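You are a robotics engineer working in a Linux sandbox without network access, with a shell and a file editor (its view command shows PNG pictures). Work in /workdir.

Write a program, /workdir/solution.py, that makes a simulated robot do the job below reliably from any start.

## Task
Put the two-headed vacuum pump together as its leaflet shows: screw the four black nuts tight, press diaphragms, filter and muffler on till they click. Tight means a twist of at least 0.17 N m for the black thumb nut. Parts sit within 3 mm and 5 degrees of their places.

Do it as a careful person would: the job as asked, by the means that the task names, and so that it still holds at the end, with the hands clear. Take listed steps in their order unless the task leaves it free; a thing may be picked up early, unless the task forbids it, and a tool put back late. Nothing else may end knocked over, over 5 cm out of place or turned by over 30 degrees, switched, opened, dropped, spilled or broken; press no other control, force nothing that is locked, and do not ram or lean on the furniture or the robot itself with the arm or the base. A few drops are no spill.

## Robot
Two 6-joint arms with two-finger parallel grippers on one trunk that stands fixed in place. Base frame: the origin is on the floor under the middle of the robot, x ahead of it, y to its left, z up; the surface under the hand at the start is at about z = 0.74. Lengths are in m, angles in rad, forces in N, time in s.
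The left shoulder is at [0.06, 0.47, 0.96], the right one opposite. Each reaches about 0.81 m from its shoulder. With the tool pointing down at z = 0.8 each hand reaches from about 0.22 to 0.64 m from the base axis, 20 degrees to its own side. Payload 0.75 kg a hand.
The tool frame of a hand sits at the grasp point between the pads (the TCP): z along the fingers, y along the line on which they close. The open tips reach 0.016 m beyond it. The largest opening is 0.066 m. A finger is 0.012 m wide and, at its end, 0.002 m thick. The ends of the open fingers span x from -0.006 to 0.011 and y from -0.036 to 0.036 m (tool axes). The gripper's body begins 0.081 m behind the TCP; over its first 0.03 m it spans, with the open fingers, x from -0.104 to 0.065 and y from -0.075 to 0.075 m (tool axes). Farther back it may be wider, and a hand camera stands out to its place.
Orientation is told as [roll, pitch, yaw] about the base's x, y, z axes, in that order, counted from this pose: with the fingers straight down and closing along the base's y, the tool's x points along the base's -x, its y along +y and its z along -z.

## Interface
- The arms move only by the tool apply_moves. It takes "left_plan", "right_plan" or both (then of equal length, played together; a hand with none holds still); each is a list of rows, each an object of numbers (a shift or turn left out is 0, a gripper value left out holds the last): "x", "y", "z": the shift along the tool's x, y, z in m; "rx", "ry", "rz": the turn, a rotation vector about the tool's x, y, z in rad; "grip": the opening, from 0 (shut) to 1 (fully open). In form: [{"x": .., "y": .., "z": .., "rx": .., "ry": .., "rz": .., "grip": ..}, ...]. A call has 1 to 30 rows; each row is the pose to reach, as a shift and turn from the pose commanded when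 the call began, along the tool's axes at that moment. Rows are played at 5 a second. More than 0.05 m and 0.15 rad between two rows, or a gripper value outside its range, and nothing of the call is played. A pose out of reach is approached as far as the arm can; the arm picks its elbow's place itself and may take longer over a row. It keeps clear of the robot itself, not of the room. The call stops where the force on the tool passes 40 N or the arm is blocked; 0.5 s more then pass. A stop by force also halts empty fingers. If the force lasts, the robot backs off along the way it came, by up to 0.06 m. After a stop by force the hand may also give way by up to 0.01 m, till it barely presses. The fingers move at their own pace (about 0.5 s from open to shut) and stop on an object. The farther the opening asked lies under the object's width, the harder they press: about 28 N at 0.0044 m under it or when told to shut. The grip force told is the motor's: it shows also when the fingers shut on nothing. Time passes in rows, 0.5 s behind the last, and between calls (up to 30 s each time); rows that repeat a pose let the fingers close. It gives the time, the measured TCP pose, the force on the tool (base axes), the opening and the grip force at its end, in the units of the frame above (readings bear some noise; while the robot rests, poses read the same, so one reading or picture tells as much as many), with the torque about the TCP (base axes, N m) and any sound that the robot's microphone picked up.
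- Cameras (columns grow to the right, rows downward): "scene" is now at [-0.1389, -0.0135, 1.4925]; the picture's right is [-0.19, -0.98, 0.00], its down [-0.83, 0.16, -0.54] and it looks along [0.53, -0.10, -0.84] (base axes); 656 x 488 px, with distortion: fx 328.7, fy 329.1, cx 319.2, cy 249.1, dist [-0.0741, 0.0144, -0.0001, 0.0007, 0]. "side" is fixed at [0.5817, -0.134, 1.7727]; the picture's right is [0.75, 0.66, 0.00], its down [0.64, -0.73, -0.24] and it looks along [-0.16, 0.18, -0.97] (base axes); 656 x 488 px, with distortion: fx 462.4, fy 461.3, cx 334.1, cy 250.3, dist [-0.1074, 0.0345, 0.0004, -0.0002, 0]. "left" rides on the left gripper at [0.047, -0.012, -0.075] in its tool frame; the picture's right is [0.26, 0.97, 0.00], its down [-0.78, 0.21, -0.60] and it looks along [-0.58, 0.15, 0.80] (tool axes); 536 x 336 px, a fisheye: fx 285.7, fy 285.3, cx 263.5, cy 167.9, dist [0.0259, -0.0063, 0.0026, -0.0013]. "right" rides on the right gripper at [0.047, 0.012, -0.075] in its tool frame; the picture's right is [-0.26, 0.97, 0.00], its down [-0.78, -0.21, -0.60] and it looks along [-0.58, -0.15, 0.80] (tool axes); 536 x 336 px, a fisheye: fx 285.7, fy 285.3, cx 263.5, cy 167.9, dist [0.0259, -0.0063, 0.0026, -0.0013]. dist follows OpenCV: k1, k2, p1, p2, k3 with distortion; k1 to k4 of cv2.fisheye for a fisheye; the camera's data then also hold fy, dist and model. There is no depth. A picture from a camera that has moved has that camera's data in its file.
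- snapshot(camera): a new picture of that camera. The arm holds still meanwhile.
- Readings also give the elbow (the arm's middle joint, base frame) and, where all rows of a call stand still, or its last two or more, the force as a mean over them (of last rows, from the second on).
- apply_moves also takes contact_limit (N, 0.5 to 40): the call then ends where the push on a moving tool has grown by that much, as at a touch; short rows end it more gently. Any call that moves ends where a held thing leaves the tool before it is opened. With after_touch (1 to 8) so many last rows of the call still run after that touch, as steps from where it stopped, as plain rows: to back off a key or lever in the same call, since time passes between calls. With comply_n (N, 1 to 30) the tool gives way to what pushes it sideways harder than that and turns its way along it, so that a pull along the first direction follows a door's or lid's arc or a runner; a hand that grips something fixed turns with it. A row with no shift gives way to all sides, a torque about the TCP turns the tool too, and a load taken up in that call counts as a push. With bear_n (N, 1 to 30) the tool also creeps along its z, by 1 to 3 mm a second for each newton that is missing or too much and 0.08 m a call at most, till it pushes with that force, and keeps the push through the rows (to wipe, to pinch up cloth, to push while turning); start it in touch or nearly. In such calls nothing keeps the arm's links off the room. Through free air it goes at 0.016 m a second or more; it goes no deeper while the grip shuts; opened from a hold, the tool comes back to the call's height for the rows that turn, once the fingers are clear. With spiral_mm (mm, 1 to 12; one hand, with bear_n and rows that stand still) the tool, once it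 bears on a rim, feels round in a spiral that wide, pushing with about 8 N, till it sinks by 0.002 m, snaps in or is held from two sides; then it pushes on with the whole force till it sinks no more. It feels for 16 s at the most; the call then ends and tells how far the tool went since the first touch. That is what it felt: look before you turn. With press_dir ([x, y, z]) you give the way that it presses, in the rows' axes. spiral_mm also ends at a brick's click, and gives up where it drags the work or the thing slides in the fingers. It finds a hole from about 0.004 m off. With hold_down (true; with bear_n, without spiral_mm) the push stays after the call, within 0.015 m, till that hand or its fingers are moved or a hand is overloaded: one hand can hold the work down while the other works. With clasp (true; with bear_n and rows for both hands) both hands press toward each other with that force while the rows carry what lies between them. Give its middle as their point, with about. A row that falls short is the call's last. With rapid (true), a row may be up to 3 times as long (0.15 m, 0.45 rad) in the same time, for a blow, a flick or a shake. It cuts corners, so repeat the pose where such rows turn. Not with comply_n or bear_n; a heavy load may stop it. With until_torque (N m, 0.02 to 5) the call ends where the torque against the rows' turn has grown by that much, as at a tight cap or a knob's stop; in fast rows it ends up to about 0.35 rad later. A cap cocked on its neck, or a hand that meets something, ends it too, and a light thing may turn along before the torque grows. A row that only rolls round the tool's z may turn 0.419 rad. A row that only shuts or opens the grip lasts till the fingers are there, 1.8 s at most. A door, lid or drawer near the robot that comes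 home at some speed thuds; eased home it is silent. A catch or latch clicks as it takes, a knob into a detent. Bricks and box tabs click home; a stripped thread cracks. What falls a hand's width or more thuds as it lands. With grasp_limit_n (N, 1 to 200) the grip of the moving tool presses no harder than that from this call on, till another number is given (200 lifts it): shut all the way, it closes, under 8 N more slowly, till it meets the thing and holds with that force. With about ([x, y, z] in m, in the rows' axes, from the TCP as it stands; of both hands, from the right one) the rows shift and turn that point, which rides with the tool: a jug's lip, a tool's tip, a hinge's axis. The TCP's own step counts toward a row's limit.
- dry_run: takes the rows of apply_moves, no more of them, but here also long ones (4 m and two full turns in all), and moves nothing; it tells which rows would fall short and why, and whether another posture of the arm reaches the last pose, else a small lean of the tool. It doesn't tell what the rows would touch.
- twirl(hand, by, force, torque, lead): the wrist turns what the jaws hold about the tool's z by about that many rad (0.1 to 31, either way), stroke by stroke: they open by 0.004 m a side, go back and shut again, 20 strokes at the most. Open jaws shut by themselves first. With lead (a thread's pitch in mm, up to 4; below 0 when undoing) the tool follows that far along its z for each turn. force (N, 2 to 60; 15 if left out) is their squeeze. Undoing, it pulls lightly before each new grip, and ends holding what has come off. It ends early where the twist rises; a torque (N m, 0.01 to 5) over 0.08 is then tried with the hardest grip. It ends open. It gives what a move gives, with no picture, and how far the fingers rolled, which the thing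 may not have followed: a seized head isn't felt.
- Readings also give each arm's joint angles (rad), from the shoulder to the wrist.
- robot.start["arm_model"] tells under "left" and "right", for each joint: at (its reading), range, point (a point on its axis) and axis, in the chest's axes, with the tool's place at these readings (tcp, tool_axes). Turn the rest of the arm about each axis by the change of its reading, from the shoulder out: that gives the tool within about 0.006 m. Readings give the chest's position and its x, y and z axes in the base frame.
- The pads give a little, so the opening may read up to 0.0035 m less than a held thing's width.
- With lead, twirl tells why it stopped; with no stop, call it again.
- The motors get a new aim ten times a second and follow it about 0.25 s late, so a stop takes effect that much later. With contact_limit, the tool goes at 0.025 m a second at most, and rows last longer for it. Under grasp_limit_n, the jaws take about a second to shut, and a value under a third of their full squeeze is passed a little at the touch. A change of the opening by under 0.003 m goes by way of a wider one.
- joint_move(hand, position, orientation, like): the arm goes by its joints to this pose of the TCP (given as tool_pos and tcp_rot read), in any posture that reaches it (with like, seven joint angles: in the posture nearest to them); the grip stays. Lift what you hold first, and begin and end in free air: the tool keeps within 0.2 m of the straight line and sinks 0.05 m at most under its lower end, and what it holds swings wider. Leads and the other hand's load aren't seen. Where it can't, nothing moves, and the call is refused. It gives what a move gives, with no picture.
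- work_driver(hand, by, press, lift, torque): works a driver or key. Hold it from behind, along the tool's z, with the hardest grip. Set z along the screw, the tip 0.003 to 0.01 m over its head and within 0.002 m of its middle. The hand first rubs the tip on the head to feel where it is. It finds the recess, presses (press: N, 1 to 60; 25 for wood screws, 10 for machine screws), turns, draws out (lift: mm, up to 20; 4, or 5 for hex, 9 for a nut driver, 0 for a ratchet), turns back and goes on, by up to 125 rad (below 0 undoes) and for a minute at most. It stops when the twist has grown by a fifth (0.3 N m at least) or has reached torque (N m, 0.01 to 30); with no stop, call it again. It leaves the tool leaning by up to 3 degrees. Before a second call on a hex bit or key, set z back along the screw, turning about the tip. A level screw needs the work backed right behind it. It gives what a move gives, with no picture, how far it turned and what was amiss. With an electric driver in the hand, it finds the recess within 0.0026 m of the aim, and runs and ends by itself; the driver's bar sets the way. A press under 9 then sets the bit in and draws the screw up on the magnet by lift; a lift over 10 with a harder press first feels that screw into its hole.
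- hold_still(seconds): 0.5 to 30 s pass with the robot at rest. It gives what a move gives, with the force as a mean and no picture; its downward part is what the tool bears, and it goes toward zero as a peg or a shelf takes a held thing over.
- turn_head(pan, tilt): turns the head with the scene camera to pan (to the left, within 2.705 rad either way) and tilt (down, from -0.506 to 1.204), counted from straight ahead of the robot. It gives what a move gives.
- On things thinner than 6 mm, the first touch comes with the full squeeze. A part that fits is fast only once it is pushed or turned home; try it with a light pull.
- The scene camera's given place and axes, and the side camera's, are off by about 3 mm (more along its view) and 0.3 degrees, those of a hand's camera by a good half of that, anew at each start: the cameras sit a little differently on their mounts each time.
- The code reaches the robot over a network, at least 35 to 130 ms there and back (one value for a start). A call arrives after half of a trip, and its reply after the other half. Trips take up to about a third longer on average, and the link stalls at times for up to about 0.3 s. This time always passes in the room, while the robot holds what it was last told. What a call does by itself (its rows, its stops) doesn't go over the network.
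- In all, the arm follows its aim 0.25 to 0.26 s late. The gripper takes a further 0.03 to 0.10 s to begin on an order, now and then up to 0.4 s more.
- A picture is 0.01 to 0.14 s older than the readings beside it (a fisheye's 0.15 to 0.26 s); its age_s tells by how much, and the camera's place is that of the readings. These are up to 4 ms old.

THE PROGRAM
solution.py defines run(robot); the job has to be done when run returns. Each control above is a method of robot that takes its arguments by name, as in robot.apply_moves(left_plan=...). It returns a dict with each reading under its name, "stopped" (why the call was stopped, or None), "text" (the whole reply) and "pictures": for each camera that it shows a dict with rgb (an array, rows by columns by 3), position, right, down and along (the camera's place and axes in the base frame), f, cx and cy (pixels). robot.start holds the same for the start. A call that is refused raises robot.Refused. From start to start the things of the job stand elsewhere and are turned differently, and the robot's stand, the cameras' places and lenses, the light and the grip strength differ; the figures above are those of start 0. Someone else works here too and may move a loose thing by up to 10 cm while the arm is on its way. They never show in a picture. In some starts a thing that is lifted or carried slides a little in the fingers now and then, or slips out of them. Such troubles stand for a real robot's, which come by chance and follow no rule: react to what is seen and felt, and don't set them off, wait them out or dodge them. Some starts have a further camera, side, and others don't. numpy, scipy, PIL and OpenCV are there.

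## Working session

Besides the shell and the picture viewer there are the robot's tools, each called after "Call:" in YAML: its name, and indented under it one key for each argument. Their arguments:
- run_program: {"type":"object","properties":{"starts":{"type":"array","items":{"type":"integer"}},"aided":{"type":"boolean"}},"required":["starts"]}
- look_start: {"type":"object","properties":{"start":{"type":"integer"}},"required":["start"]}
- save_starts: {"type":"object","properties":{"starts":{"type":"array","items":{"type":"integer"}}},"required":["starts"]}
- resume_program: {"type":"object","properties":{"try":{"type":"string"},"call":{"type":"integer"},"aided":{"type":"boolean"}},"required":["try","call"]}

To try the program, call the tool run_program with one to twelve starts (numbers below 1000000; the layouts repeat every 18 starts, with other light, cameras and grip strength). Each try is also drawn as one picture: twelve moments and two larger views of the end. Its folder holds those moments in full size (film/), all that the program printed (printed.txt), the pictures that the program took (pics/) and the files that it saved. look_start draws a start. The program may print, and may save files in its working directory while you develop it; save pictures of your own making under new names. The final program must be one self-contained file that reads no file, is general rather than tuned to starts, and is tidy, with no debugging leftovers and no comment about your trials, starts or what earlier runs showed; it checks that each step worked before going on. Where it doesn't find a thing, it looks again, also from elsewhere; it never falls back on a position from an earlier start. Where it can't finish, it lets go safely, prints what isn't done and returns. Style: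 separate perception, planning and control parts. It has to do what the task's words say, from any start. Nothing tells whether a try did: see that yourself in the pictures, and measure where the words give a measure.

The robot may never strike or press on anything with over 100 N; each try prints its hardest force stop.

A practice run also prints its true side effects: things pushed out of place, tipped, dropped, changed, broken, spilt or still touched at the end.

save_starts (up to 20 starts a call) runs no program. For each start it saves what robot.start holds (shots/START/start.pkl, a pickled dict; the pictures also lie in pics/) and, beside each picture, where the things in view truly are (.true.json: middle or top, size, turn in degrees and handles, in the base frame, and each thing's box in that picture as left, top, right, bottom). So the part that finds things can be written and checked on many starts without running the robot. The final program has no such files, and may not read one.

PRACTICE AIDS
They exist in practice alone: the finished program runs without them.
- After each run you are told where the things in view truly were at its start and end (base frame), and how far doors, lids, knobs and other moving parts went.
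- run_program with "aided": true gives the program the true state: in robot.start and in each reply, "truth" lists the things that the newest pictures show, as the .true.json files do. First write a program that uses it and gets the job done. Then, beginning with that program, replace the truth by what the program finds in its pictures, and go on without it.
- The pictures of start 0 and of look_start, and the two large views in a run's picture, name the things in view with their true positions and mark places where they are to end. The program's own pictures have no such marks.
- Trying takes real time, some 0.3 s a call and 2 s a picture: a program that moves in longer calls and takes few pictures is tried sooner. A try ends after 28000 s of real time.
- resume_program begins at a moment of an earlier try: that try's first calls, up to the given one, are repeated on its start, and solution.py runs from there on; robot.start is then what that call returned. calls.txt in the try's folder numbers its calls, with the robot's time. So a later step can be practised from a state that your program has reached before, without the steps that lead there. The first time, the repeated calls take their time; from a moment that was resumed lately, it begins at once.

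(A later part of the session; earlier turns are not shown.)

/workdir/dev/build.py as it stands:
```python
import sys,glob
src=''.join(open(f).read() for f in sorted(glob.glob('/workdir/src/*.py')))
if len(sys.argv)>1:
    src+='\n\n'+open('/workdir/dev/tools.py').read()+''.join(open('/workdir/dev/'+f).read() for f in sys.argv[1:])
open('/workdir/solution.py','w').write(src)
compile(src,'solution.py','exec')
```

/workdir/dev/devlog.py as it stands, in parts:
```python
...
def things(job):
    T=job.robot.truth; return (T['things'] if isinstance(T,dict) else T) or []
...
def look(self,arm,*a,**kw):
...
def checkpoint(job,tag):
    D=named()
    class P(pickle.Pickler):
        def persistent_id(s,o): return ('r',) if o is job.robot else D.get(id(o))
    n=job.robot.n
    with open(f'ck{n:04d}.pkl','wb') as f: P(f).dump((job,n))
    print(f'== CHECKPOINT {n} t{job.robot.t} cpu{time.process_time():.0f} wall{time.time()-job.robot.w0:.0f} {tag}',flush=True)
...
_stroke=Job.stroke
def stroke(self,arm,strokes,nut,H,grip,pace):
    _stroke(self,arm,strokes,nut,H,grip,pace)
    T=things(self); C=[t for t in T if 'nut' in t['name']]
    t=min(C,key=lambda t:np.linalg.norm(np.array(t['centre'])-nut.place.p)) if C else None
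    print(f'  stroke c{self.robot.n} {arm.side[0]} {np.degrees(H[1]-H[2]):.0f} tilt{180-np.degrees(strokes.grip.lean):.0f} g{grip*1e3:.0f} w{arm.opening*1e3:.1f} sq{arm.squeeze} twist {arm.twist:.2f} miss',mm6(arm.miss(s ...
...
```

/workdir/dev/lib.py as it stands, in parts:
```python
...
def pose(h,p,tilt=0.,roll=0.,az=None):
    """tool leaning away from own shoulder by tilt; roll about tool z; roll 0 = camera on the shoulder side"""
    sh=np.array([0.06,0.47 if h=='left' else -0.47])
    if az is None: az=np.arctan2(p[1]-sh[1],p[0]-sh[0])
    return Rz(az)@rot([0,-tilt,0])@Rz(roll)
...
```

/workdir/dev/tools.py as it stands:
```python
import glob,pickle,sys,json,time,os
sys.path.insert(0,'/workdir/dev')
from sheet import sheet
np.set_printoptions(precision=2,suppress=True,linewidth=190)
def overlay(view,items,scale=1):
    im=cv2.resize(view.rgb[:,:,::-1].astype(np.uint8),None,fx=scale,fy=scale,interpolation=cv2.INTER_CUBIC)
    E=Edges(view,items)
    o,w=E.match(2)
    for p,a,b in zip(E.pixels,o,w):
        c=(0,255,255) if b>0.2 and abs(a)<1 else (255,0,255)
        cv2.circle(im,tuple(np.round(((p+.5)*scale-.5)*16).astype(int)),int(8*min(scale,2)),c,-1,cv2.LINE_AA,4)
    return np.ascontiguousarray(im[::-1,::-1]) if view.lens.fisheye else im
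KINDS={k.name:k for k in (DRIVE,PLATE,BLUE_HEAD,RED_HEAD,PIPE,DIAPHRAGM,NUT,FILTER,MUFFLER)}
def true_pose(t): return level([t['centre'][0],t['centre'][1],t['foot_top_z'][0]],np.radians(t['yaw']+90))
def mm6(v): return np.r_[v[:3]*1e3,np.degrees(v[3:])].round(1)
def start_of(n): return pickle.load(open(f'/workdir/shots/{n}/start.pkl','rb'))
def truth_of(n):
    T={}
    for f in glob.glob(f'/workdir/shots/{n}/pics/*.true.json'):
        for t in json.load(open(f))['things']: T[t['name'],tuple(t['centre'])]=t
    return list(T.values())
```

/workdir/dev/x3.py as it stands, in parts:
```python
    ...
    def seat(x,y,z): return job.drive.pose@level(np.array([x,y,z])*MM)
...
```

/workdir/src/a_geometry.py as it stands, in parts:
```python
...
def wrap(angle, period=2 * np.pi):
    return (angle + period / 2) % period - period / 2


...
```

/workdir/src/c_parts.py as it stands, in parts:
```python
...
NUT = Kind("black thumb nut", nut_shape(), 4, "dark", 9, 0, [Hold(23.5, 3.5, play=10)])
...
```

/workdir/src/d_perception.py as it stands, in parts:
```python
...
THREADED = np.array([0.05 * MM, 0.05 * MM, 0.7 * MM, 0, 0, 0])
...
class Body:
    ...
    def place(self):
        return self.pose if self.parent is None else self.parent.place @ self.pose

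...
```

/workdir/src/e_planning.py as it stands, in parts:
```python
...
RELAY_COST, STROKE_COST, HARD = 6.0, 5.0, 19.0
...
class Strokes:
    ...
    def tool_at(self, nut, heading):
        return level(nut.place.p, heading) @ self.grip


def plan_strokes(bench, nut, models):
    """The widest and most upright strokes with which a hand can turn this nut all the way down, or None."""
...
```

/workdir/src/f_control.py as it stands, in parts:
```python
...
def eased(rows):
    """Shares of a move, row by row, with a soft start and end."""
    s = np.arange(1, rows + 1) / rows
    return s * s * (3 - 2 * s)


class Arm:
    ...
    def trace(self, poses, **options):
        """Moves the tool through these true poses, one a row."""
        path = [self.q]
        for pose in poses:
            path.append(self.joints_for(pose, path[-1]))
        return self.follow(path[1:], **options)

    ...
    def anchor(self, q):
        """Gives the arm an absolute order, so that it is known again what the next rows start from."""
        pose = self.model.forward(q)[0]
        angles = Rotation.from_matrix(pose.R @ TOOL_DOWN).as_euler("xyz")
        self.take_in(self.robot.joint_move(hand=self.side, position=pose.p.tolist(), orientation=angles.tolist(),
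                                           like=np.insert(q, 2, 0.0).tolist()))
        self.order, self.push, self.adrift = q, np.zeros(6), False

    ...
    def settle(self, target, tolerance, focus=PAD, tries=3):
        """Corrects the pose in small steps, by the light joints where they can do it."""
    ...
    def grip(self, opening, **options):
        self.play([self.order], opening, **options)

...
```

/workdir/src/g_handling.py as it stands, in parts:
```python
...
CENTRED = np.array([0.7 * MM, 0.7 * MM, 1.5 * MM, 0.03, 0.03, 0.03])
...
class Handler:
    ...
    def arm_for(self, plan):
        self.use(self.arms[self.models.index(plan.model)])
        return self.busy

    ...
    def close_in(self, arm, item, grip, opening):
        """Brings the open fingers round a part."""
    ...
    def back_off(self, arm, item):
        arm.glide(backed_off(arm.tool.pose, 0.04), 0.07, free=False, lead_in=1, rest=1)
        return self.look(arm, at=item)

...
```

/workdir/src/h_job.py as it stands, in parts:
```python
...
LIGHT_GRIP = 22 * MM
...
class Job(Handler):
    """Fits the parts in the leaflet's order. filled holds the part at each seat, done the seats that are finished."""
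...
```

```bash
cd /workdir; for r in 022_start0 022_start13 021_start1; do echo == $r; grep -E "stroke|CHECKPOINT.*screw|look.*nut.*grip  at" runs/$r/printed.txt | awk '/CHECKPOINT/{print; n=0; next} /look/{ if(n==0){ match($0,/TRUE.*/); print "  start", substr($0,RSTART,RLENGTH); n=1}; next} {match($0,/\(0\.8[0-9]*, -?[0-9.]*/); s=substr($0,RSTART+1,RLENGTH-1); printf "%s %s %s %s | ", $6,$8,$10,s} END{print ""}' | cut -c1-1500; done
```

```text
== 022_start0
  start TRUE [40. 70. 94.] yaw 53 tilt 0 h15
== CHECKPOINT 328 t450.8 cpu59 wall443 screw far left nut
  start TRUE [40. 70. 94.] yaw 53 tilt 0 h15
g22 sq4.4 0.04 0.834, -135.0 | g22 sq8.0 -0.02 0.833, 132.0 | g22 sq10.8 -0.05 0.833, 28.0 | g22 sq8.0 -0.03 0.833, -76.0 | g22 sq9.8 -0.02 0.832, -177.0 | g22 sq7.6 -0.03 0.832, 75.0 | g22 sq8.5 -0.08 0.832, -23.0 | g22 sq9.6 0.02 0.832, -128.0 | g22 sq7.4 0.00 0.831, 134.0 | g22 sq5.9 0.04 0.831, 43.0 | g22 sq9.9 -0.01 0.831, -59.0 | g22 sq7.2 -0.01 0.831, -165.0 | g22 sq8.1 -0.05 0.83, 102.0 | g22 sq5.5 -0.04 0.83, 13.0 | g22 sq9.8 0.00 0.83, -92.0 | g22 sq7.6 -0.03 0.829, 164.0 | g22 sq8.0 -0.03 0.829, 69.0 | g22 sq9.8 -0.02 0.829, -38.0 | g22 sq7.1 0.02 0.829, -136.0 | g22 sq7.8 0.01 0.828, 123.0 | g22 sq9.9 0.03 0.828, 23.0 | g22 sq7.7 0.08 0.828, -41.0 | g0 sq28.6 0.12 0.828, -63.0 | g0 sq27.9 0.10 0.828, -63.0 | g0 sq28.1 0.12 0.828, -64.0 | g0 sq28.0 0.08 0.828, -64.0 | g0 sq28.0 0.17 0.828, -63.0 | g0 sq28.2 0.23 0.828, -63.0 | == CHECKPOINT 401 t624.0 cpu67 wall691 screw near left nut
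  start TRUE [-40.  71.  94.] yaw -15 tilt 0 h15
g22 sq10.4 0.03 0.833, 116.0 | g22 sq9.6 0.07 0.833, -24.0 | g22 sq7.3 0.05 0.833, -163.0 | g22 sq7.2 -0.00 0.832, 56.0 | g22 sq9.8 0.03 0.832, -85.0 | g22 sq6.9 0.02 0.832, 137.0 | g22 sq7.9 -0.01 0.831, -4.0 | g22 sq10.7 0.04 0.831, -145.0 | g22 sq7.3 0.04 0.83, 77.0 | g22 sq7.9 0.02 0.83, -65.0 | g22 sq10.0 0.04 0.83, 154.0 | g22 sq7.2 0.04 0.829, 19.0 | g22 sq7.9 0.01 0.829, -123.0 | g22 sq8.6 -0.06 0.828, 101.0 | g22 sq8.0 0.03 0.828, -42.0 | g22 sq9.4 0.06 0.828, -112.0 | g22 sq9.8 0.12 0.828, -117.0 | g0 sq28.1 0.17 0.828, -128.0 | g0 sq28.1 0.21 0.828, -130.0 | g0 sq28.4 0.15 0.828, -130.0 | g0 sq28.2 0.12 0.828, -129.0 | g0 sq27.9 0.17 0.828, -129.0 | g0 sq27.8 0.19 0.828, -131.0 | == CHECKPOINT 474 t807.8 cpu77 wall908 screw far right nut
  start TRUE [ 40. -70.  94.] yaw -48 tilt 0 h15
g22 sq8.2 -0.01 0.834, 119.0 | g22 sq10.3 -0.01 0.833, 15.0 | g22 sq7.7 -0.00 0.833, -92.0 | g22 sq10.5 -0.02 0.833, 165.0 | g22 sq7.1 0.01 0.832, 58.0 | g22 sq9.8 -0.00 0.832, -41.0 | g22 sq7.3 0.01 0.832, -150.0 | g22 sq8.9 0.06 0.832, 111.0 | g22 sq7.8 0.00 0.831, 7.0 | g22 sq6.9 0.03 0.831, -92.0 | g22 sq10.5 0.00 0.831, 162.0 | g22 sq7.5 0.03 0.83, 58.0 | g22 sq6.6 0.03 0.83, -33.0 | g22 sq9.9 0.04 0.83, -139.0 | g22 sq7.4 0.04 0.83, 118.0 | g22 sq10.0 0.03 0.829, 20.0 | g22 sq7.1 0.03 0.829, -89.0 | g22 sq5.4 0.03 0.829, 177.0 | g22 sq5.2 -0.01 0.829, 87.0 | g22 sq10.2 -0.01 0.828, -15.0 | g22 sq7.1 0.05 0.828, -121.0 | g22 sq10.2 0.17 0.828, -140.0 | g0 sq27.8 0.18 0.828, -160.0 | g0 sq28.0 0.11 0.828, -165.0 | g0 sq27.8 0.07 0.828, -164.0 | g0 sq28.0 0.10 0.828, -164.0 | g0 sq27.9 0.02 0.828, -164.0 | g0 sq28.0 0.06 0.828, -164.0 | g0 sq28.1 0.07 0.828, -164.0 | g0 sq27.9 0.10 0.828, -164.0 | g0 sq27.8 0.09 0.828, -164.0 |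 g0 sq28.0 0.12 0.828, -164.0 | g0 sq27.9 0.10 0.828, -164.0 | g0 sq27.7 0.09 0.828, -164.0 | g0 sq28.7 0.13 0.828, -164.0 | g0 sq28.4 0.10 0.828, -164.0 | g0 sq27.9 0.07 0.828, -164.0 | g0 sq28.4 0.07 0.828, -164.0 | g0 sq28.1 0.07 0.828, -164.0 | g0 sq28.0 0.03 0.828, -164.0 | g0 sq28.1 0.13 0.828, -164.0 | g0 sq28.2 0.07 0.828, -164.0 | g0 sq28.1 0.15 0.828, -164.0 | g0 sq27.7 0.10 0.828, -164.0 | g0 sq28.0 0.07 0.828, -164.0 | g0 sq28.1 0.10 0.828, -164.0 | g0 sq27.7 0.13 0.828, -164.0 | g0 sq27.4 0.11 0.828, -164.0 | g0 sq28.4 0.10 0.828, -164.0
== 022_start13
  start TRUE [40. 70. 94.] yaw -49 tilt 0 h15
== CHECKPOINT 312 t448.8 cpu68 wall443 screw far left nut
  start TRUE [40. 70. 94.] yaw -49 tilt 0 h15
g22 sq7.8 0.04 0.834, 121.0 | g22 sq6.3 0.01 0.833, 19.0 | g22 sq5.5 -0.02 0.833, -74.0 | g22 sq5.2 -0.01 0.833, -162.0 | g22 sq5.3 -0.03 0.833, 105.0 | g22 sq6.2 -0.06 0.832, 20.0 | g22 sq5.8 -0.05 0.832, -61.0 | g22 sq6.2 -0.06 0.832, -162.0 | g22 sq5.8 0.02 0.832, 107.0 | g22 sq5.5 -0.07 0.831, 15.0 | g22 sq6.5 0.03 0.831, -75.0 | g22 sq5.5 -0.03 0.831, -164.0 | g22 sq5.0 0.00 0.831, 105.0 | g22 sq3.8 -0.01 0.83, 15.0 | g22 sq5.0 -0.05 0.83, -74.0 | g22 sq3.6 -0.03 0.83, -165.0 | g22 sq5.5 -0.01 0.83, 105.0 | g22 sq5.3 -0.01 0.829, 15.0 | g22 sq5.7 0.06 0.829, -71.0 | g22 sq4.5 0.02 0.829, -164.0 | g22 sq5.0 0.04 0.829, 106.0 | g22 sq6.1 -0.05 0.828, 16.0 | g22 sq5.7 -0.05 0.828, -75.0 | g0 sq21.6 -0.07 0.828, -126.0 | g0 sq21.1 0.11 0.828, -158.0 | g0 sq21.3 0.11 0.828, -159.0 | g0 sq20.9 0.08 0.828, -159.0 | g0 sq21.4 0.11 0.828, -159.0 | g0 sq20.6 0.07 0.828, -159.0 | g0 sq21.0 0.08 0.828, -159.0 | g0 sq21.1 0.08 0.828, -159.0 | g0 sq21.3 0.12 0.828, -159.0 | g0 sq21.4 0.10 0.828, -159.0 | g0 sq21.4 0.15 0.828, -159.0 | g0 sq21.2 0.13 0.828, -159.0 | g0 sq21.0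 0.12 0.828, -159.0 | g0 sq20.9 0.16 0.828, -159.0 | g0 sq20.7 0.06 0.828, -159.0 | g0 sq21.5 0.08 0.828, -159.0 | g0 sq21.5 0.15 0.828, -159.0 | g0 sq21.3 0.13 0.828, -159.0 | g0 sq21.3 0.08 0.828, -159.0 | g0 sq20.4 0.16 0.828, -159.0 | g0 sq20.8 0.11 0.828, -159.0 | g0 sq20.9 0.07 0.828, -159.0 | g0 sq21.2 0.14 0.828, -160.0 | g0 sq21.1 0.12 0.828, -159.0 | g0 sq20.8 0.10 0.828, -159.0 | g0 sq20.7 0.18 0.828, -1
== 021_start1
  start TRUE [40. 70. 94.] yaw 43 tilt 0 h15
== CHECKPOINT 325 t429.0 cpu45 wall574 screw far left nut
  start TRUE [40. 70. 94.] yaw 43 tilt 0 h15
g22 sq8.2 -0.12 0.834, -128.0 | g22 sq3.9 -0.00 0.833, 144.0 | g22 sq7.5 -0.04 0.833, 53.0 | g22 sq8.1 0.01 0.833, -30.0 | g22 sq7.2 -0.08 0.833, -100.0 | g22 sq6.7 -0.01 0.833, 176.0 | g22 sq8.8 -0.08 0.832, 90.0 | g22 sq9.3 -0.11 0.832, 10.0 | g22 sq6.7 0.08 0.832, -69.0 | g22 sq8.9 -0.06 0.832, -154.0 | g22 sq8.5 -0.09 0.831, 122.0 | g22 sq9.2 -0.07 0.831, 39.0 | g22 sq13.3 -0.03 0.831, -38.0 | g22 sq7.5 -0.03 0.831, -120.0 | g22 sq8.5 0.01 0.83, 161.0 | g22 sq6.2 -0.05 0.83, 82.0 | g22 sq9.3 0.01 0.83, -1.0 | g22 sq9.0 -0.05 0.83, -85.0 | g22 sq6.5 -0.05 0.83, -158.0 | g22 sq6.6 -0.07 0.829, 113.0 | g22 sq8.3 -0.09 0.829, 25.0 | g22 sq8.7 -0.03 0.829, -60.0 | g22 sq9.2 0.02 0.829, -145.0 | g22 sq7.4 -0.06 0.828, 142.0 | g22 sq3.9 -0.05 0.828, 53.0 | g22 sq8.4 0.00 0.828, -29.0 | g22 sq9.3 0.14 0.828, -54.0 | g0 sq32.9 0.36 0.828, -81.0 | g0 sq33.3 0.33 0.828, -82.0 | == CHECKPOINT 404 t599.9 cpu51 wall888 screw near left nut
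  start TRUE [-40.  70.  94.] yaw -2 tilt 0 h15
g22 sq7.8 0.02 0.834, 146.0 | g22 sq3.9 0.06 0.833, 29.0 | g22 sq6.1 -0.01 0.833, -92.0 | g22 sq6.7 0.02 0.833, 148.0 | g22 sq6.7 -0.04 0.832, 28.0 | g22 sq6.5 -0.01 0.832, -93.0 | g22 sq6.7 0.01 0.832, 147.0 | g22 sq5.8 0.02 0.831, 27.0 | g22 sq6.1 0.03 0.831, -93.0 | g22 sq6.1 0.02 0.831, 147.0 | g22 sq6.1 -0.05 0.83, 27.0 | g22 sq7.4 -0.02 0.83, -94.0 | g22 sq4.4 -0.02 0.83, 149.0 | g22 sq6.8 -0.00 0.829, 27.0 | g22 sq6.9 0.01 0.829, -92.0 | g22 sq6.5 0.01 0.829, 148.0 | g22 sq6.7 0.03 0.828, 26.0 | g22 sq6.5 0.11 0.828, -91.0 | g22 sq8.2 0.04 0.828, -108.0 | g0 sq32.6 0.20 0.828, -129.0 | g0 sq32.5 0.14 0.828, -129.0 | g0 sq33.5 0.18 0.828, -129.0 | == CHECKPOINT 472 t766.5 cpu60 wall1159 screw far right nut
  start TRUE [ 40. -70.  94.] yaw 45 tilt 0 h15
g22 sq5.7 -0.01 0.834, -143.0 | g22 sq6.9 -0.06 0.833, 123.0 | g22 sq6.7 -0.06 0.833, 33.0 | g22 sq9.3 -0.01 0.833, -51.0 | g22 sq6.8 -0.02 0.833, -147.0 | g22 sq6.3 -0.01 0.832, 123.0 | g22 sq6.6 -0.02 0.832, 33.0 | g22 sq6.9 -0.07 0.832, -57.0 | g22 sq6.4 -0.03 0.832, -147.0 | g22 sq6.4 -0.01 0.831, 123.0 | g22 sq6.6 -0.07 0.831, 33.0 | g22 sq7.3 -0.02 0.831, -56.0 | g22 sq6.4 -0.00 0.831, -147.0 | g22 sq6.5 -0.00 0.83, 123.0 | g22 sq6.3 -0.00 0.83, 33.0 | g22 sq7.1 -0.04 0.83, -57.0 | g22 sq5.1 -0.01 0.83, -143.0 | g22 sq7.2 -0.04 0.829, 124.0 | g22 sq6.0 0.06 0.829, 34.0 | g22 sq6.8 -0.03 0.829, -57.0 | g22 sq6.5 -0.03 0.829, -147.0 | g22 sq6.6 -0.04 0.828, 123.0 | g22 sq7.1 -0.04 0.828, 33.0 | g22 sq9.4 0.03 0.828, -46.0 | g22 sq9.9 0.09 0.828, -73.0 | g0 sq32.5 0.30 0.828, -97.0 | g0 sq33.0 0.21 0.828, -98.0 | == CHECKPOINT 541 t928.9 cpu67 wall1477 screw near right nut
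  start TRUE [-41. -70.  94.] yaw -16 tilt 0 h15
g22 sq4.3 -0.00 0.833, 106.0 | g22 sq9.0 0.01 0.833, -35.0 | g22 sq8.4 0.07 0.833, -179.0 | g22 sq7.2 0.01 0.832, 43.0 | g22 sq9.5 0.05 0.832, -97.0 | g22 sq9.2 0.04 0.832, 126.0 | g22 sq6.6 -0.01 0.831, -16.0 | g22 sq9.1 -0.00 0.831, -153.0 | g22 sq6.2 -0.00 0.83, 73.0 | g22 sq9.3 0.03 0.83, -67.0 | g22 sq9.0 0.02 0.83, 154.0 | g22 sq6.9 0.01 0.829, 13.0 | g22 sq9.1 0.06 0.829, -126.0 | g22 sq6.3 0.06 0.828, 102.0 | g22 sq9.1 0.01 0.828, -39.0 | g22 sq8.8 0.03 0.828, -116.0 | g22 sq8.8 0.06 0.828, -121.0 | g0 sq32.5 0.28 0.828, -139.0 | g0 sq33.2 0.33 0.828, -140.0 | 
```

```bash
cd /workdir
cat > dev/x_nut.py <<'E'

def screw_down(self, seat):
    checkpoint(self,'screw '+seat.name)
    nut = self.filled[seat]
    strokes = plan_strokes(self.bench, nut, self.models)
    arm, first, last, nut.play = self.arm_for(strokes), strokes.first, strokes.last, THREADED
    def yaw():
        C=[t for t in things(self) if 'nut' in t['name']]
        return min(C,key=lambda t:np.linalg.norm(np.array(t['centre'])-nut.place.p))['yaw']
    S=[yaw(),-2160.0]
    def over():
        y=yaw(); S[1]+=(S[0]-y+90)%360-90; S[0]=y; return S[1]
    self.close_in(arm, nut, nut.place.inv @ strokes.tool_at(nut, first), NUT.holds[0].opening)
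    at=first; count=0
    while over()<-14 and count<40:
        end=max(last,first+np.radians(S[1]+8))
        _stroke(self,arm, strokes, nut, (at, first, end), LIGHT_GRIP, 0.3); at=end
        if count%5==0: self.look(arm)
        count+=1
    print('NUT',seat.name,'tilt',180-np.degrees(strokes.grip.lean),'range',np.degrees(first-last),'strokes',count,'over',over(),flush=True)
    mid=(first+last)/2
    def regrip(at,h):
        H=list(at+(h-at)*eased(int(abs(h-at)/0.3)+2))
        arm.grip(NUT.holds[0].opening)
        arm.trace([strokes.tool_at(nut,x) for x in H],free=False,rapid=True)
        if arm.adrift: arm.anchor(arm.q)
        self.look(arm)
        arm.settle(strokes.tool_at(nut,h),CENTRED)
        arm.grip(0.0)
    for T in (0.03,0.06,0.1,0.14,0.17,0.2,0.25,0.3):
        regrip(at,mid+0.3)
        t0=arm.twist
        ok=arm.trace([strokes.tool_at(nut,mid+0.3-0.02*k) for k in range(1,30)],free=False,until_torque=T)
        at=mid+0.3+wrap((arm.tool.pose@strokes.tool_at(nut,mid+0.3).inv).yaw)
        print(f'  UNTIL {T} stopped {not ok} rolled {np.degrees(mid+0.3-at):.0f} over {over()} twist {t0:.2f}->{arm.twist:.2f} Mz {arm.wrench[5]:.2f} sq {arm.squeeze}',flush=True)
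    if 'near left' in seat.name:
        regrip(at,mid-0.45)
        arm.trace([strokes.tool_at(nut,mid-0.45+0.05*k) for k in range(1,19)],free=False)
        print('  undone',over())
        for k in range(1,36):
            at=mid+0.45-0.03*k
            arm.trace([strokes.tool_at(nut,at)],free=False)
            print(f'  STEP {np.degrees(0.03*k):.1f} over {over()} twist {arm.twist:.2f} Mz {arm.wrench[5]:.2f}',flush=True)
    for k in range(2):
        self.look(arm)
        self.stroke(arm, strokes, nut, (at, mid + .5, mid - .5), 0.0, 0.1); at=mid-.5
        print('  HARD over',over())
    arm.grip(NUT.holds[0].opening)
    self.back_off(arm, nut)
Job.screw_down=screw_down
E
python3 dev/build.py devlog.py x_nut.py; sed -n '45,53p' runs/022_start0/calls.txt | cut -c1-400; grep "call 49" runs/022_start0/printed.txt;  grep -v -E "^ look|g22|g0 " runs/022_start13/printed.txt | cut -c1-170 | head -80
```

```text
45 72.4 s snapshot
46 73.8 s apply_moves
47 73.9 s snapshot
48 75.0 s apply_moves
49 76.3 s apply_moves
50 77.7 s apply_moves
51 79.1 s apply_moves
52 80.3 s apply_moves
53 81.4 s apply_moves
   ! call 49 t=76.3 stopped in row 4 (left hand): the force on the tool passed its limit at 40 N (the readings are from after the stop); the commanded pose is now the measured one ['stopped in row 4 (left hand): the force on the tool passed its limit at 40 N (the readings are from after the stop); the commanded pose is now the measured one']
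 overlook v0007 [(' drive', 547.0, -18.0), (' plate', 558.0, -187.0), (' plate', 537.0, 141.0), ('p head', 549.0, -287.0), ('p head', 580.0, 233.0), ('k pipe', 446.0, -12
== CHECKPOINT 7 t9.1 cpu5 wall9 left diaphragm: pump diaphragm from [648. 147.] L cost 7 tilt 28 hold 0 to [547.  52. 802.]
    settle c30 True [ 0.3 70.  72.4] F [ 5. -5.  4.]
    press c32 3 [ 0.9 70.4 67.7] F [ 8. -6. 10.]
   ! call 33 t=54.0 None ['heard: snap']
    feel_round c33 0.0015 [-0.3 71.5 61.4] F [-8.  6.  6.]
    press c34 1.5 [-0.4 71.5 61.6] F [ 4. -4.  4.]
== CHECKPOINT 37 t57.9 cpu8 wall55 secure left diaphragm
== CHECKPOINT 37 t57.9 cpu14 wall61 right diaphragm: pump drive from [547. -19.] L cost 2 tilt 16 hold 0 to [532.  -8. 740.]
   ! call 49 t=78.6 stopped in row 4 (left hand): the force on the tool passed its limit at 40 N (the readings are from after the stop); the commanded pose is now the mea
   ! call 50 t=79.9 stopped in row 4 (left hand): the force on the tool passed its limit at 40 N (the readings are from after the stop); the commanded pose is now the mea
   ! call 51 t=81.3 stopped in row 4 (left hand): the force on the tool passed its limit at 40 N (the readings are from after the stop); the commanded pose is now the mea
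    press c52 0.0 [0. 0. 0.] F [-22.  23.   0.]
== CHECKPOINT 55 t85.2 cpu27 wall94 right diaphragm: pump drive from [540. -14.] L cost 1 tilt 12 hold 0 to [532.  -8. 740.]
   ! call 67 t=108.7 stopped in row 4 (left hand): the force on the tool passed its limit at 40 N (the readings are from after the stop); the commanded pose is now the me
   ! call 68 t=110.0 stopped in row 3 (left hand): the force on the tool passed its limit at 40 N (the readings are from after the stop); the commanded pose is now the me
    press c69 0.0 [0. 0. 0.] F [-18.  20.   1.]
== CHECKPOINT 72 t113.9 cpu39 wall125 right diaphragm: pump diaphragm from [639. -95.] R cost 14 tilt 44 hold 0 to [537. -80. 802.]
    settle c101 True [  0.1 -70.1  70.7] F [-8. -3.  4.]
    press c103 3 [  1.4 -69.8  68.2] F [-7. -6.  9.]
   ! call 104 t=171.8 None ['heard: snap']
    feel_round c104 0.0015 [ -0.6 -71.6  61.1] F [5. 3. 3.]
    press c105 1.5 [ -0.7 -71.7  61.1] F [-1. -1.  2.]
== CHECKPOINT 108 t175.7 cpu41 wall179 secure right diaphragm
== CHECKPOINT 108 t175.7 cpu41 wall179 right valve plate: valve plate from [ 558. -186.] R cost 2 tilt 16 hold 0 to [536. -79. 806.]
    settle c128 True [  0.3 -70.3 101.3] F [14. 14. -5.]
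    press c130 3 [ -1.  -71.4  94. ] F [ -9. -11.   2.]
    press c132 1.5 [ -0.4 -71.2  65.8] F [10. 11. 11.]
== CHECKPOINT 135 t207.9 cpu43 wall208 secure right valve plate
== CHECKPOINT 135 t207.9 cpu47 wall212 left valve plate: valve plate from [537. 140.] L cost 19 tilt 8 hold 1 to [430. 200. 740.]
    press c155 0.0 [-94.1 212.1   1.5] F [-10.   8.   4.]
== CHECKPOINT 158 t238.9 cpu48 wall236 left valve plate: valve plate from [433. 198.] L cost 4 tilt 20 hold 0 to [531.  60. 806.]
    settle c178 False [ -0.7  70.8 100. ] F [  8. -12.  -6.]
    press c180 3 [-1.3 71.6 92.9] F [-9. 10.  2.]
    press c182 1.5 [-0.4 71.4 66.3] F [-6.  5.  6.]
== CHECKPOINT 185 t268.2 cpu49 wall265 secure left valve plate
== CHECKPOINT 185 t268.2 cpu53 wall269 red head: red pump head from [579. 231.] L cost 11 tilt 12 hold 0 to [ 310. -100.  740.]
    press c202 0.0 [-225.6  -83.7   -1.3] F [ 2. -7.  2.]
== CHECKPOINT 205 t298.3 cpu55 wall301 red head: red pump head from [ 310. -101.] R cost 4 tilt 12 hold 0 to [536. -80. 816.]
    settle c227 False [  0.2 -69.5 105.9] F [-3. -2. -7.]
    press c229 3 [ -0.2 -70.5  92.5] F [-7. -6.  2.]
    press c231 1.5 [ -0.2 -71.3  75.6] F [11. 10.  8.]
== CHECKPOINT 234 t337.6 cpu57 wall341 secure red head
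== CHECKPOINT 234 t337.6 cpu61 wall346 blue head: blue pump head from [ 549. -285.] R cost 14 tilt 8 hold 0 to [ 310. -100.  740.]
    press c252 0.0 [-224.9  -81.8    0.2] F [-1. -2.  7.]
== CHECKPOINT 255 t371.6 cpu63 wall371 blue head: blue pump head from [312. -99.] L cost 3 tilt 20 hold 0 to [531.  60. 816.]
    settle c278 True [  0.5  70.4 102.8] F [-2.  4.  2.]
    press c280 3 [-1.  71.3 93.6] F [-13.  15.   1.]
    press c282 1.5 [ 0.  70.7 76.1] F [-3.  5.  6.]
== CHECKPOINT 285 t416.0 cpu65 wall409 secure blue head
== CHECKPOINT 285 t416.0 cpu67 wall411 far left nut: black thumb nut from [332.  72.] L cost 4 tilt 20 hold 0 to [571.  62. 828.]
    settle c306 True [ 39.8  69.8 102.4] F [ 9. -8.  5.]
    press c308 3 [39.5 71.5 96.3] F [-4.  4.  2.]
    press c309 1.5 [39.5 71.4 94.2] F [ 1. -1.  3.]
== CHECKPOINT 312 t448.8 cpu68 wall443 screw far left nut
Stopped: the far left nut does not get tight.
Not done: far left nut, near left nut, far right nut, near right nut, link pipe, inlet filter, exhaust muffler.
END calls 409 t 721.3 cpu 77.551161824
```

Call:
run_program:
  starts: [13,6]
  aided: true

```text
start 13: the program ran to its end; ended at 1710 s after 956 calls; force stops 3, the hardest at 40 N; side effects: none; picture: runs/023_start13/film.png
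truly, at the start (base frame, m): valve plate middle [0.531, 0.134, 0.745], turned -88.0 degrees; blue pump head middle [0.543, -0.291, 0.752], turned -120.0 degrees; valve plate middle [0.552, -0.192, 0.745], turned -83.0 degrees; red pump head middle [0.574, 0.224, 0.752], turned -102.0 degrees; link pipe middle [0.442, -0.018, 0.753], turned -75.0 degrees; pump diaphragm middle [0.642, 0.139, 0.747], turned -74.0 degrees; black thumb nut middle [0.339, -0.027, 0.747], turned -80.0 degrees; black thumb nut middle [0.326, 0.066, 0.747], turned -106.0 degrees; pump diaphragm middle [0.633, -0.103, 0.747], turned -92.0 degrees; black thumb nut middle [0.384, -0.145, 0.747], turned -105.0 degrees; black thumb nut middle [0.363, -0.084, 0.747], turned -84.0 degrees; inlet filter middle [0.662, -0.223, 0.76], turned -86.0 degrees; exhaust muffler middle [0.695, 0.259, 0.755], turned -93.0 degrees; pump drive middle [0.54, -0.025, 0.79], turned -90.0 degrees
truly, at the end (base frame, m): valve plate middle [0.529, 0.051, 0.811], turned -89.0 degrees; blue pump head middle [0.528, 0.051, 0.828], turned -89.0 degrees; valve plate middle [0.532, -0.087, 0.811], turned -88.0 degrees; red pump head middle [0.531, -0.088, 0.828], turned -88.0 degrees; link pipe middle [0.529, -0.019, 0.841], turned -89.0 degrees; pump diaphragm middle [0.528, 0.052, 0.808], turned -106.0 degrees; black thumb nut middle [0.488, 0.051, 0.835], turned -93.0 degrees; black thumb nut middle [0.568, 0.053, 0.835], turned -65.0 degrees; pump diaphragm middle [0.532, -0.088, 0.808], turned -87.0 degrees; black thumb nut middle [0.572, -0.087, 0.835], turned -89.0 degrees; black thumb nut middle [0.492, -0.089, 0.835], turned -132.0 degrees; inlet filter middle [0.527, 0.067, 0.851], turned -94.0 degrees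; exhaust muffler middle [0.532, -0.104, 0.847], turned -149.0 degrees; ejector silencer middle [0.43, -0.575, 0.754], turned -90.0 degrees; cup stem middle [0.56, -0.445, 0.769], turned 90.0 degrees; cup stem middle [0.56, -0.485, 0.769], turned 90.0 degrees
, 495.0, 58.0), ('mb nut', 499.0, -83.0), ('mb nut', 579.0, -81.0), ('phragm', 539.0, -82.0), ('uffler', 611.0, 262.0)] missing []
== CHECKPOINT 906 t1633.3 cpu142 wall2170 exhaust muffler: exhaust muffler from [611. 262.] L cost 7 tilt 8 hold 0 to [340.   0. 740.]
 look v0908 t1641.3 l B0.77 jump [ 0.2  0.2 -0.8  0.1 -0.1  0. ] 
 look v0910 t1642.9 l B0.75 jump [ 0.  -0.1 -0.8 -0.  -0.   0. ] 
 look v0913 t1645.4 l B0.75 jump [ 0.  -0.  -0.5 -0.   0.   0. ] 
 look v0916 t1648.1 l B0.75 jump [0. 0. 0. 0. 0. 0.] muff55:0.7 | grip [ 7.1 -0.1 28.4] at [ 83.4 271.4  14.9  -0.1  -0.2  17. ] TRUE [ 83. 271.  14.] yaw -8 tilt 0 h31
 look v0920 t1654.6 l B0.58 jump [-0.2  0.2 -0.   0.1  0.   0.1] driv73:0.5 muff56:0.9 | grip [ 7.4 -0.1 30.9] at [-197.5   19.2   13.     0.     0.   -25.8] TRUE [-198.   16.   13.] yaw -51 tilt 0 h31
    press c922 0.0 [-196.1   16.9   -0.4] F [-6. 10.  3.]
 look v0925 t1660.2 l B0.71 jump [-0.7  0.2 -0.1 -0.1  0.   0. ] driv150:0.7
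== CHECKPOINT 925 t1660.2 cpu144 wall2194 exhaust muffler: exhaust muffler from [339.  -1.] R cost 1 tilt 8 hold 0 to [539. -98. 830.]
 look v0929 t1672.1 r B0.59 jump [-0.3 -0.   0.4 -0.   0.1 -0. ] driv89:0.5
 look v0931 t1673.8 r B0.47 jump [-0.2  0.2  0.3 -0.   0.1  0. ] driv50:0.2
 look v0934 t1676.3 r B0.56 jump [-0.1  0.1  0.  -0.   0.1  0. ] driv28:0.3
 look v0938 t1680.0 r B0.51 jump [-0.1  0.  -0.   0.   0.  -0. ] driv39:0.3 muff52:0.8 | grip [ 5.5 -0.  30.3] at [-196.1   16.4   14.8    0.7   -0.2  -25.6] TRUE [-195.   15.   15.] yaw -51 tilt 1 h31
 look v0942 t1686.0 r B0.80 jump [ 0.6 -0.2  0.2  0.2  0.  -0.2] head161:0.7 muff52:0.5 | grip [ 5.5  0.1 30.1] at [ -0.7 -88.4 121.4  -0.1   0.3 -36.4] TRUE [  0. -88. 121.] yaw -61 tilt 0 h31
 look v0944 t1688.0 r B0.80 jump [-0.  -0.1 -0.   0.   0.   0. ] muff57:0.5 | grip [ 5.6 -0.  30.1] at [  0.7 -85.5 103.8   0.3  -0.2 -36.1] TRUE [  2. -84. 103.] yaw -61 tilt 0 h31
    settle c947 False [ -0.3 -86.1 101.7] F [-20. -16.  -1.]
    press c949 3 [  1.5 -84.6 100.8] F [-5. -4.  9.]
   ! call 950 t=1700.8 None ['heard: snap']
    feel_round c950 0.0015 [ -1.4 -87.6  91.2] F [-18. -16.  -1.]
    press c951 1.5 [ -1.2 -87.5  91.2] F [-8. -7.  1.]
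 look v0954 t1704.7 r B0.73 jump [ 0.3 -0.1 -0.1  0.1  0.  -0. ] head146:0.6 muff89:0.4 | grip  at [  0.  -86.3  90.2   0.    0.  -36. ] TRUE [  0. -86.  91.] yaw -60 tilt 0 h31
== CHECKPOINT 954 t1704.7 cpu147 wall2240 secure exhaust muffler
The pump is put together.
END calls 956 t 1709.6 cpu 146.545828593

start 6: the program ran to its end; ended at 1215 s after 726 calls; force stops 0; side effects: none; picture: runs/023_start6/film.png
truly, at the start (base frame, m): valve plate middle [0.561, 0.147, 0.745], turned -93.0 degrees; blue pump head middle [0.494, -0.296, 0.752], turned -113.0 degrees; valve plate middle [0.581, -0.201, 0.745], turned -89.0 degrees; red pump head middle [0.511, 0.237, 0.752], turned -106.0 degrees; link pipe middle [0.431, -0.01, 0.753], turned -87.0 degrees; pump diaphragm middle [0.607, 0.218, 0.747], turned -90.0 degrees; black thumb nut middle [0.381, 0.047, 0.747], turned -78.0 degrees; black thumb nut middle [0.366, 0.115, 0.747], turned -63.0 degrees; pump diaphragm middle [0.668, -0.195, 0.747], turned -90.0 degrees; black thumb nut middle [0.378, -0.032, 0.747], turned -110.0 degrees; black thumb nut middle [0.368, -0.106, 0.747], turned -96.0 degrees; inlet filter middle [0.608, -0.277, 0.76], turned -99.0 degrees; exhaust muffler middle [0.669, 0.203, 0.755], turned -59.0 degrees; pump drive middle [0.54, -0.025, 0.79], turned -90.0 degrees
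truly, at the end (base frame, m): valve plate middle [0.54, 0.044, 0.811], turned -90.0 degrees; blue pump head middle [0.54, 0.044, 0.828], turned -90.0 degrees; valve plate middle [0.539, -0.094, 0.811], turned -90.0 degrees; red pump head middle [0.539, -0.094, 0.828], turned -90.0 degrees; link pipe middle [0.431, -0.01, 0.753], turned -87.0 degrees; pump diaphragm middle [0.539, 0.045, 0.808], turned -87.0 degrees; black thumb nut middle [0.499, 0.045, 0.835], turned -168.0 degrees; black thumb nut middle [0.579, 0.045, 0.835], turned -144.0 degrees; pump diaphragm middle [0.539, -0.095, 0.808], turned -44.0 degrees; black thumb nut middle [0.378, -0.032, 0.747], turned -110.0 degrees; black thumb nut middle [0.579, -0.095, 0.835], turned 167.0 degrees; inlet filter middle [0.608, -0.277, 0.76], turned -99.0 degrees; exhaust muffler middle [0.669, 0.203, 0.755], turned -59.0 degrees; ejector silencer middle [0.43, -0.575, 0.754], turned -90.0 degrees; cup stem middle [0.56, -0.445, 0.769], turned 90.0 degrees; cup stem middle [0.56, -0.485, 0.769], turned 90.0 degrees
2 -70.1  88.4   0.1   0.2 120. ] TRUE [ 40. -70.  88.] yaw -84 tilt 0 h15
   ! call 697 t=1157.1 stopped in row 3 (right hand): the torque grew by the amount asked; the commanded pose is now the measured one ['stopped in row 3 (right hand): the torque grew by the amount asked; the commanded pose is now the measured one']
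  UNTIL 0.14 stopped True rolled 1 over 22.0 twist -0.10->-0.16 Mz -0.33 sq 32.8
 look v0701 t1159.8 r B0.70 jump [-0.1  0.1  0.4  0.1 -0.1 -0. ] driv114:0.4 plat38:0.6 nut68:0.8 | grip  at [ 40.2 -70.1  88.3   0.1   0.2 120. ] TRUE [ 40. -70.  88.] yaw -84 tilt 0 h15
  UNTIL 0.17 stopped False rolled 32 over 34.0 twist 0.01->0.20 Mz 0.31 sq 33.1
 look v0707 t1174.7 r B0.72 jump [ 0.3  0.2  0.  -0.  -0.3 -0.3] driv115:0.5 plat38:0.6 nut76:0.8 | grip  at [ 40.2 -70.1  88.3   0.1   0.2 120. ] TRUE [ 41. -70.  88.] yaw -96 tilt 0 h15
  UNTIL 0.2 stopped False rolled 32 over 38.0 twist 0.05->0.24 Mz 0.37 sq 33.2
 look v0712 t1186.6 r B0.72 jump [ 0.2  0.  -0.1 -0.  -0.1  0.1] driv115:0.5 plat37:0.6 nut75:0.8 | grip  at [ 40.2 -70.1  88.3   0.1   0.2 120. ] TRUE [ 41. -69.  88.] yaw -100 tilt 0 h15
  UNTIL 0.25 stopped False rolled 32 over 41.0 twist -0.05->0.30 Mz 0.42 sq 32.9
 look v0717 t1201.1 r B0.71 jump [ 0.4  0.1  0.1 -0.1 -0.2 -0.2] driv116:0.4 plat38:0.6 nut76:0.8 | grip  at [ 40.2 -70.1  88.3   0.1   0.2 120. ] TRUE [ 41. -69.  88.] yaw -103 tilt 0 h15
   ! call 719 t=1203.8 stopped in row 4 (right hand): the torque grew by the amount asked; the commanded pose is now the measured one ['stopped in row 4 (right hand): the torque grew by the amount asked; the commanded pose is now the measured one']
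  UNTIL 0.3 stopped True rolled 2 over 41.0 twist -0.12->-0.01 Mz -0.06 sq 32.9
 look v0720 t1203.8 r B0.67 jump [-0.2  0.1  0.2  0.1  0.1  0.1] driv139:0.4 plat42:0.6 nut42:0.8 | grip  at [ 40.2 -70.1  88.4   0.1   0.2 120. ] TRUE [ 40. -70.  88.] yaw -103 tilt 0 h15
   ! call 721 t=1207.5 stopped in row 14 (right hand): the held thing left the tool; the commanded pose is now the measured one ['stopped in row 14 (right hand): the held thing left the tool; the commanded pose is now the measured one']
Stopped: the hand was stopped in turning a nut.
 look v0724 t1210.3 r B0.84 jump [-0.3  0.2  0.4 -0.   0.   0.1] nut38:0.5 nut45:0.9 | grip  at [ 40.2 -70.1  88.1   0.1   0.2 120. ] TRUE [ 40. -70.  88.] yaw -103 tilt 0 h15
Not done: far right nut, near right nut, link pipe, inlet filter, exhaust muffler.
END calls 726 t 1214.9 cpu 62.458482282
```

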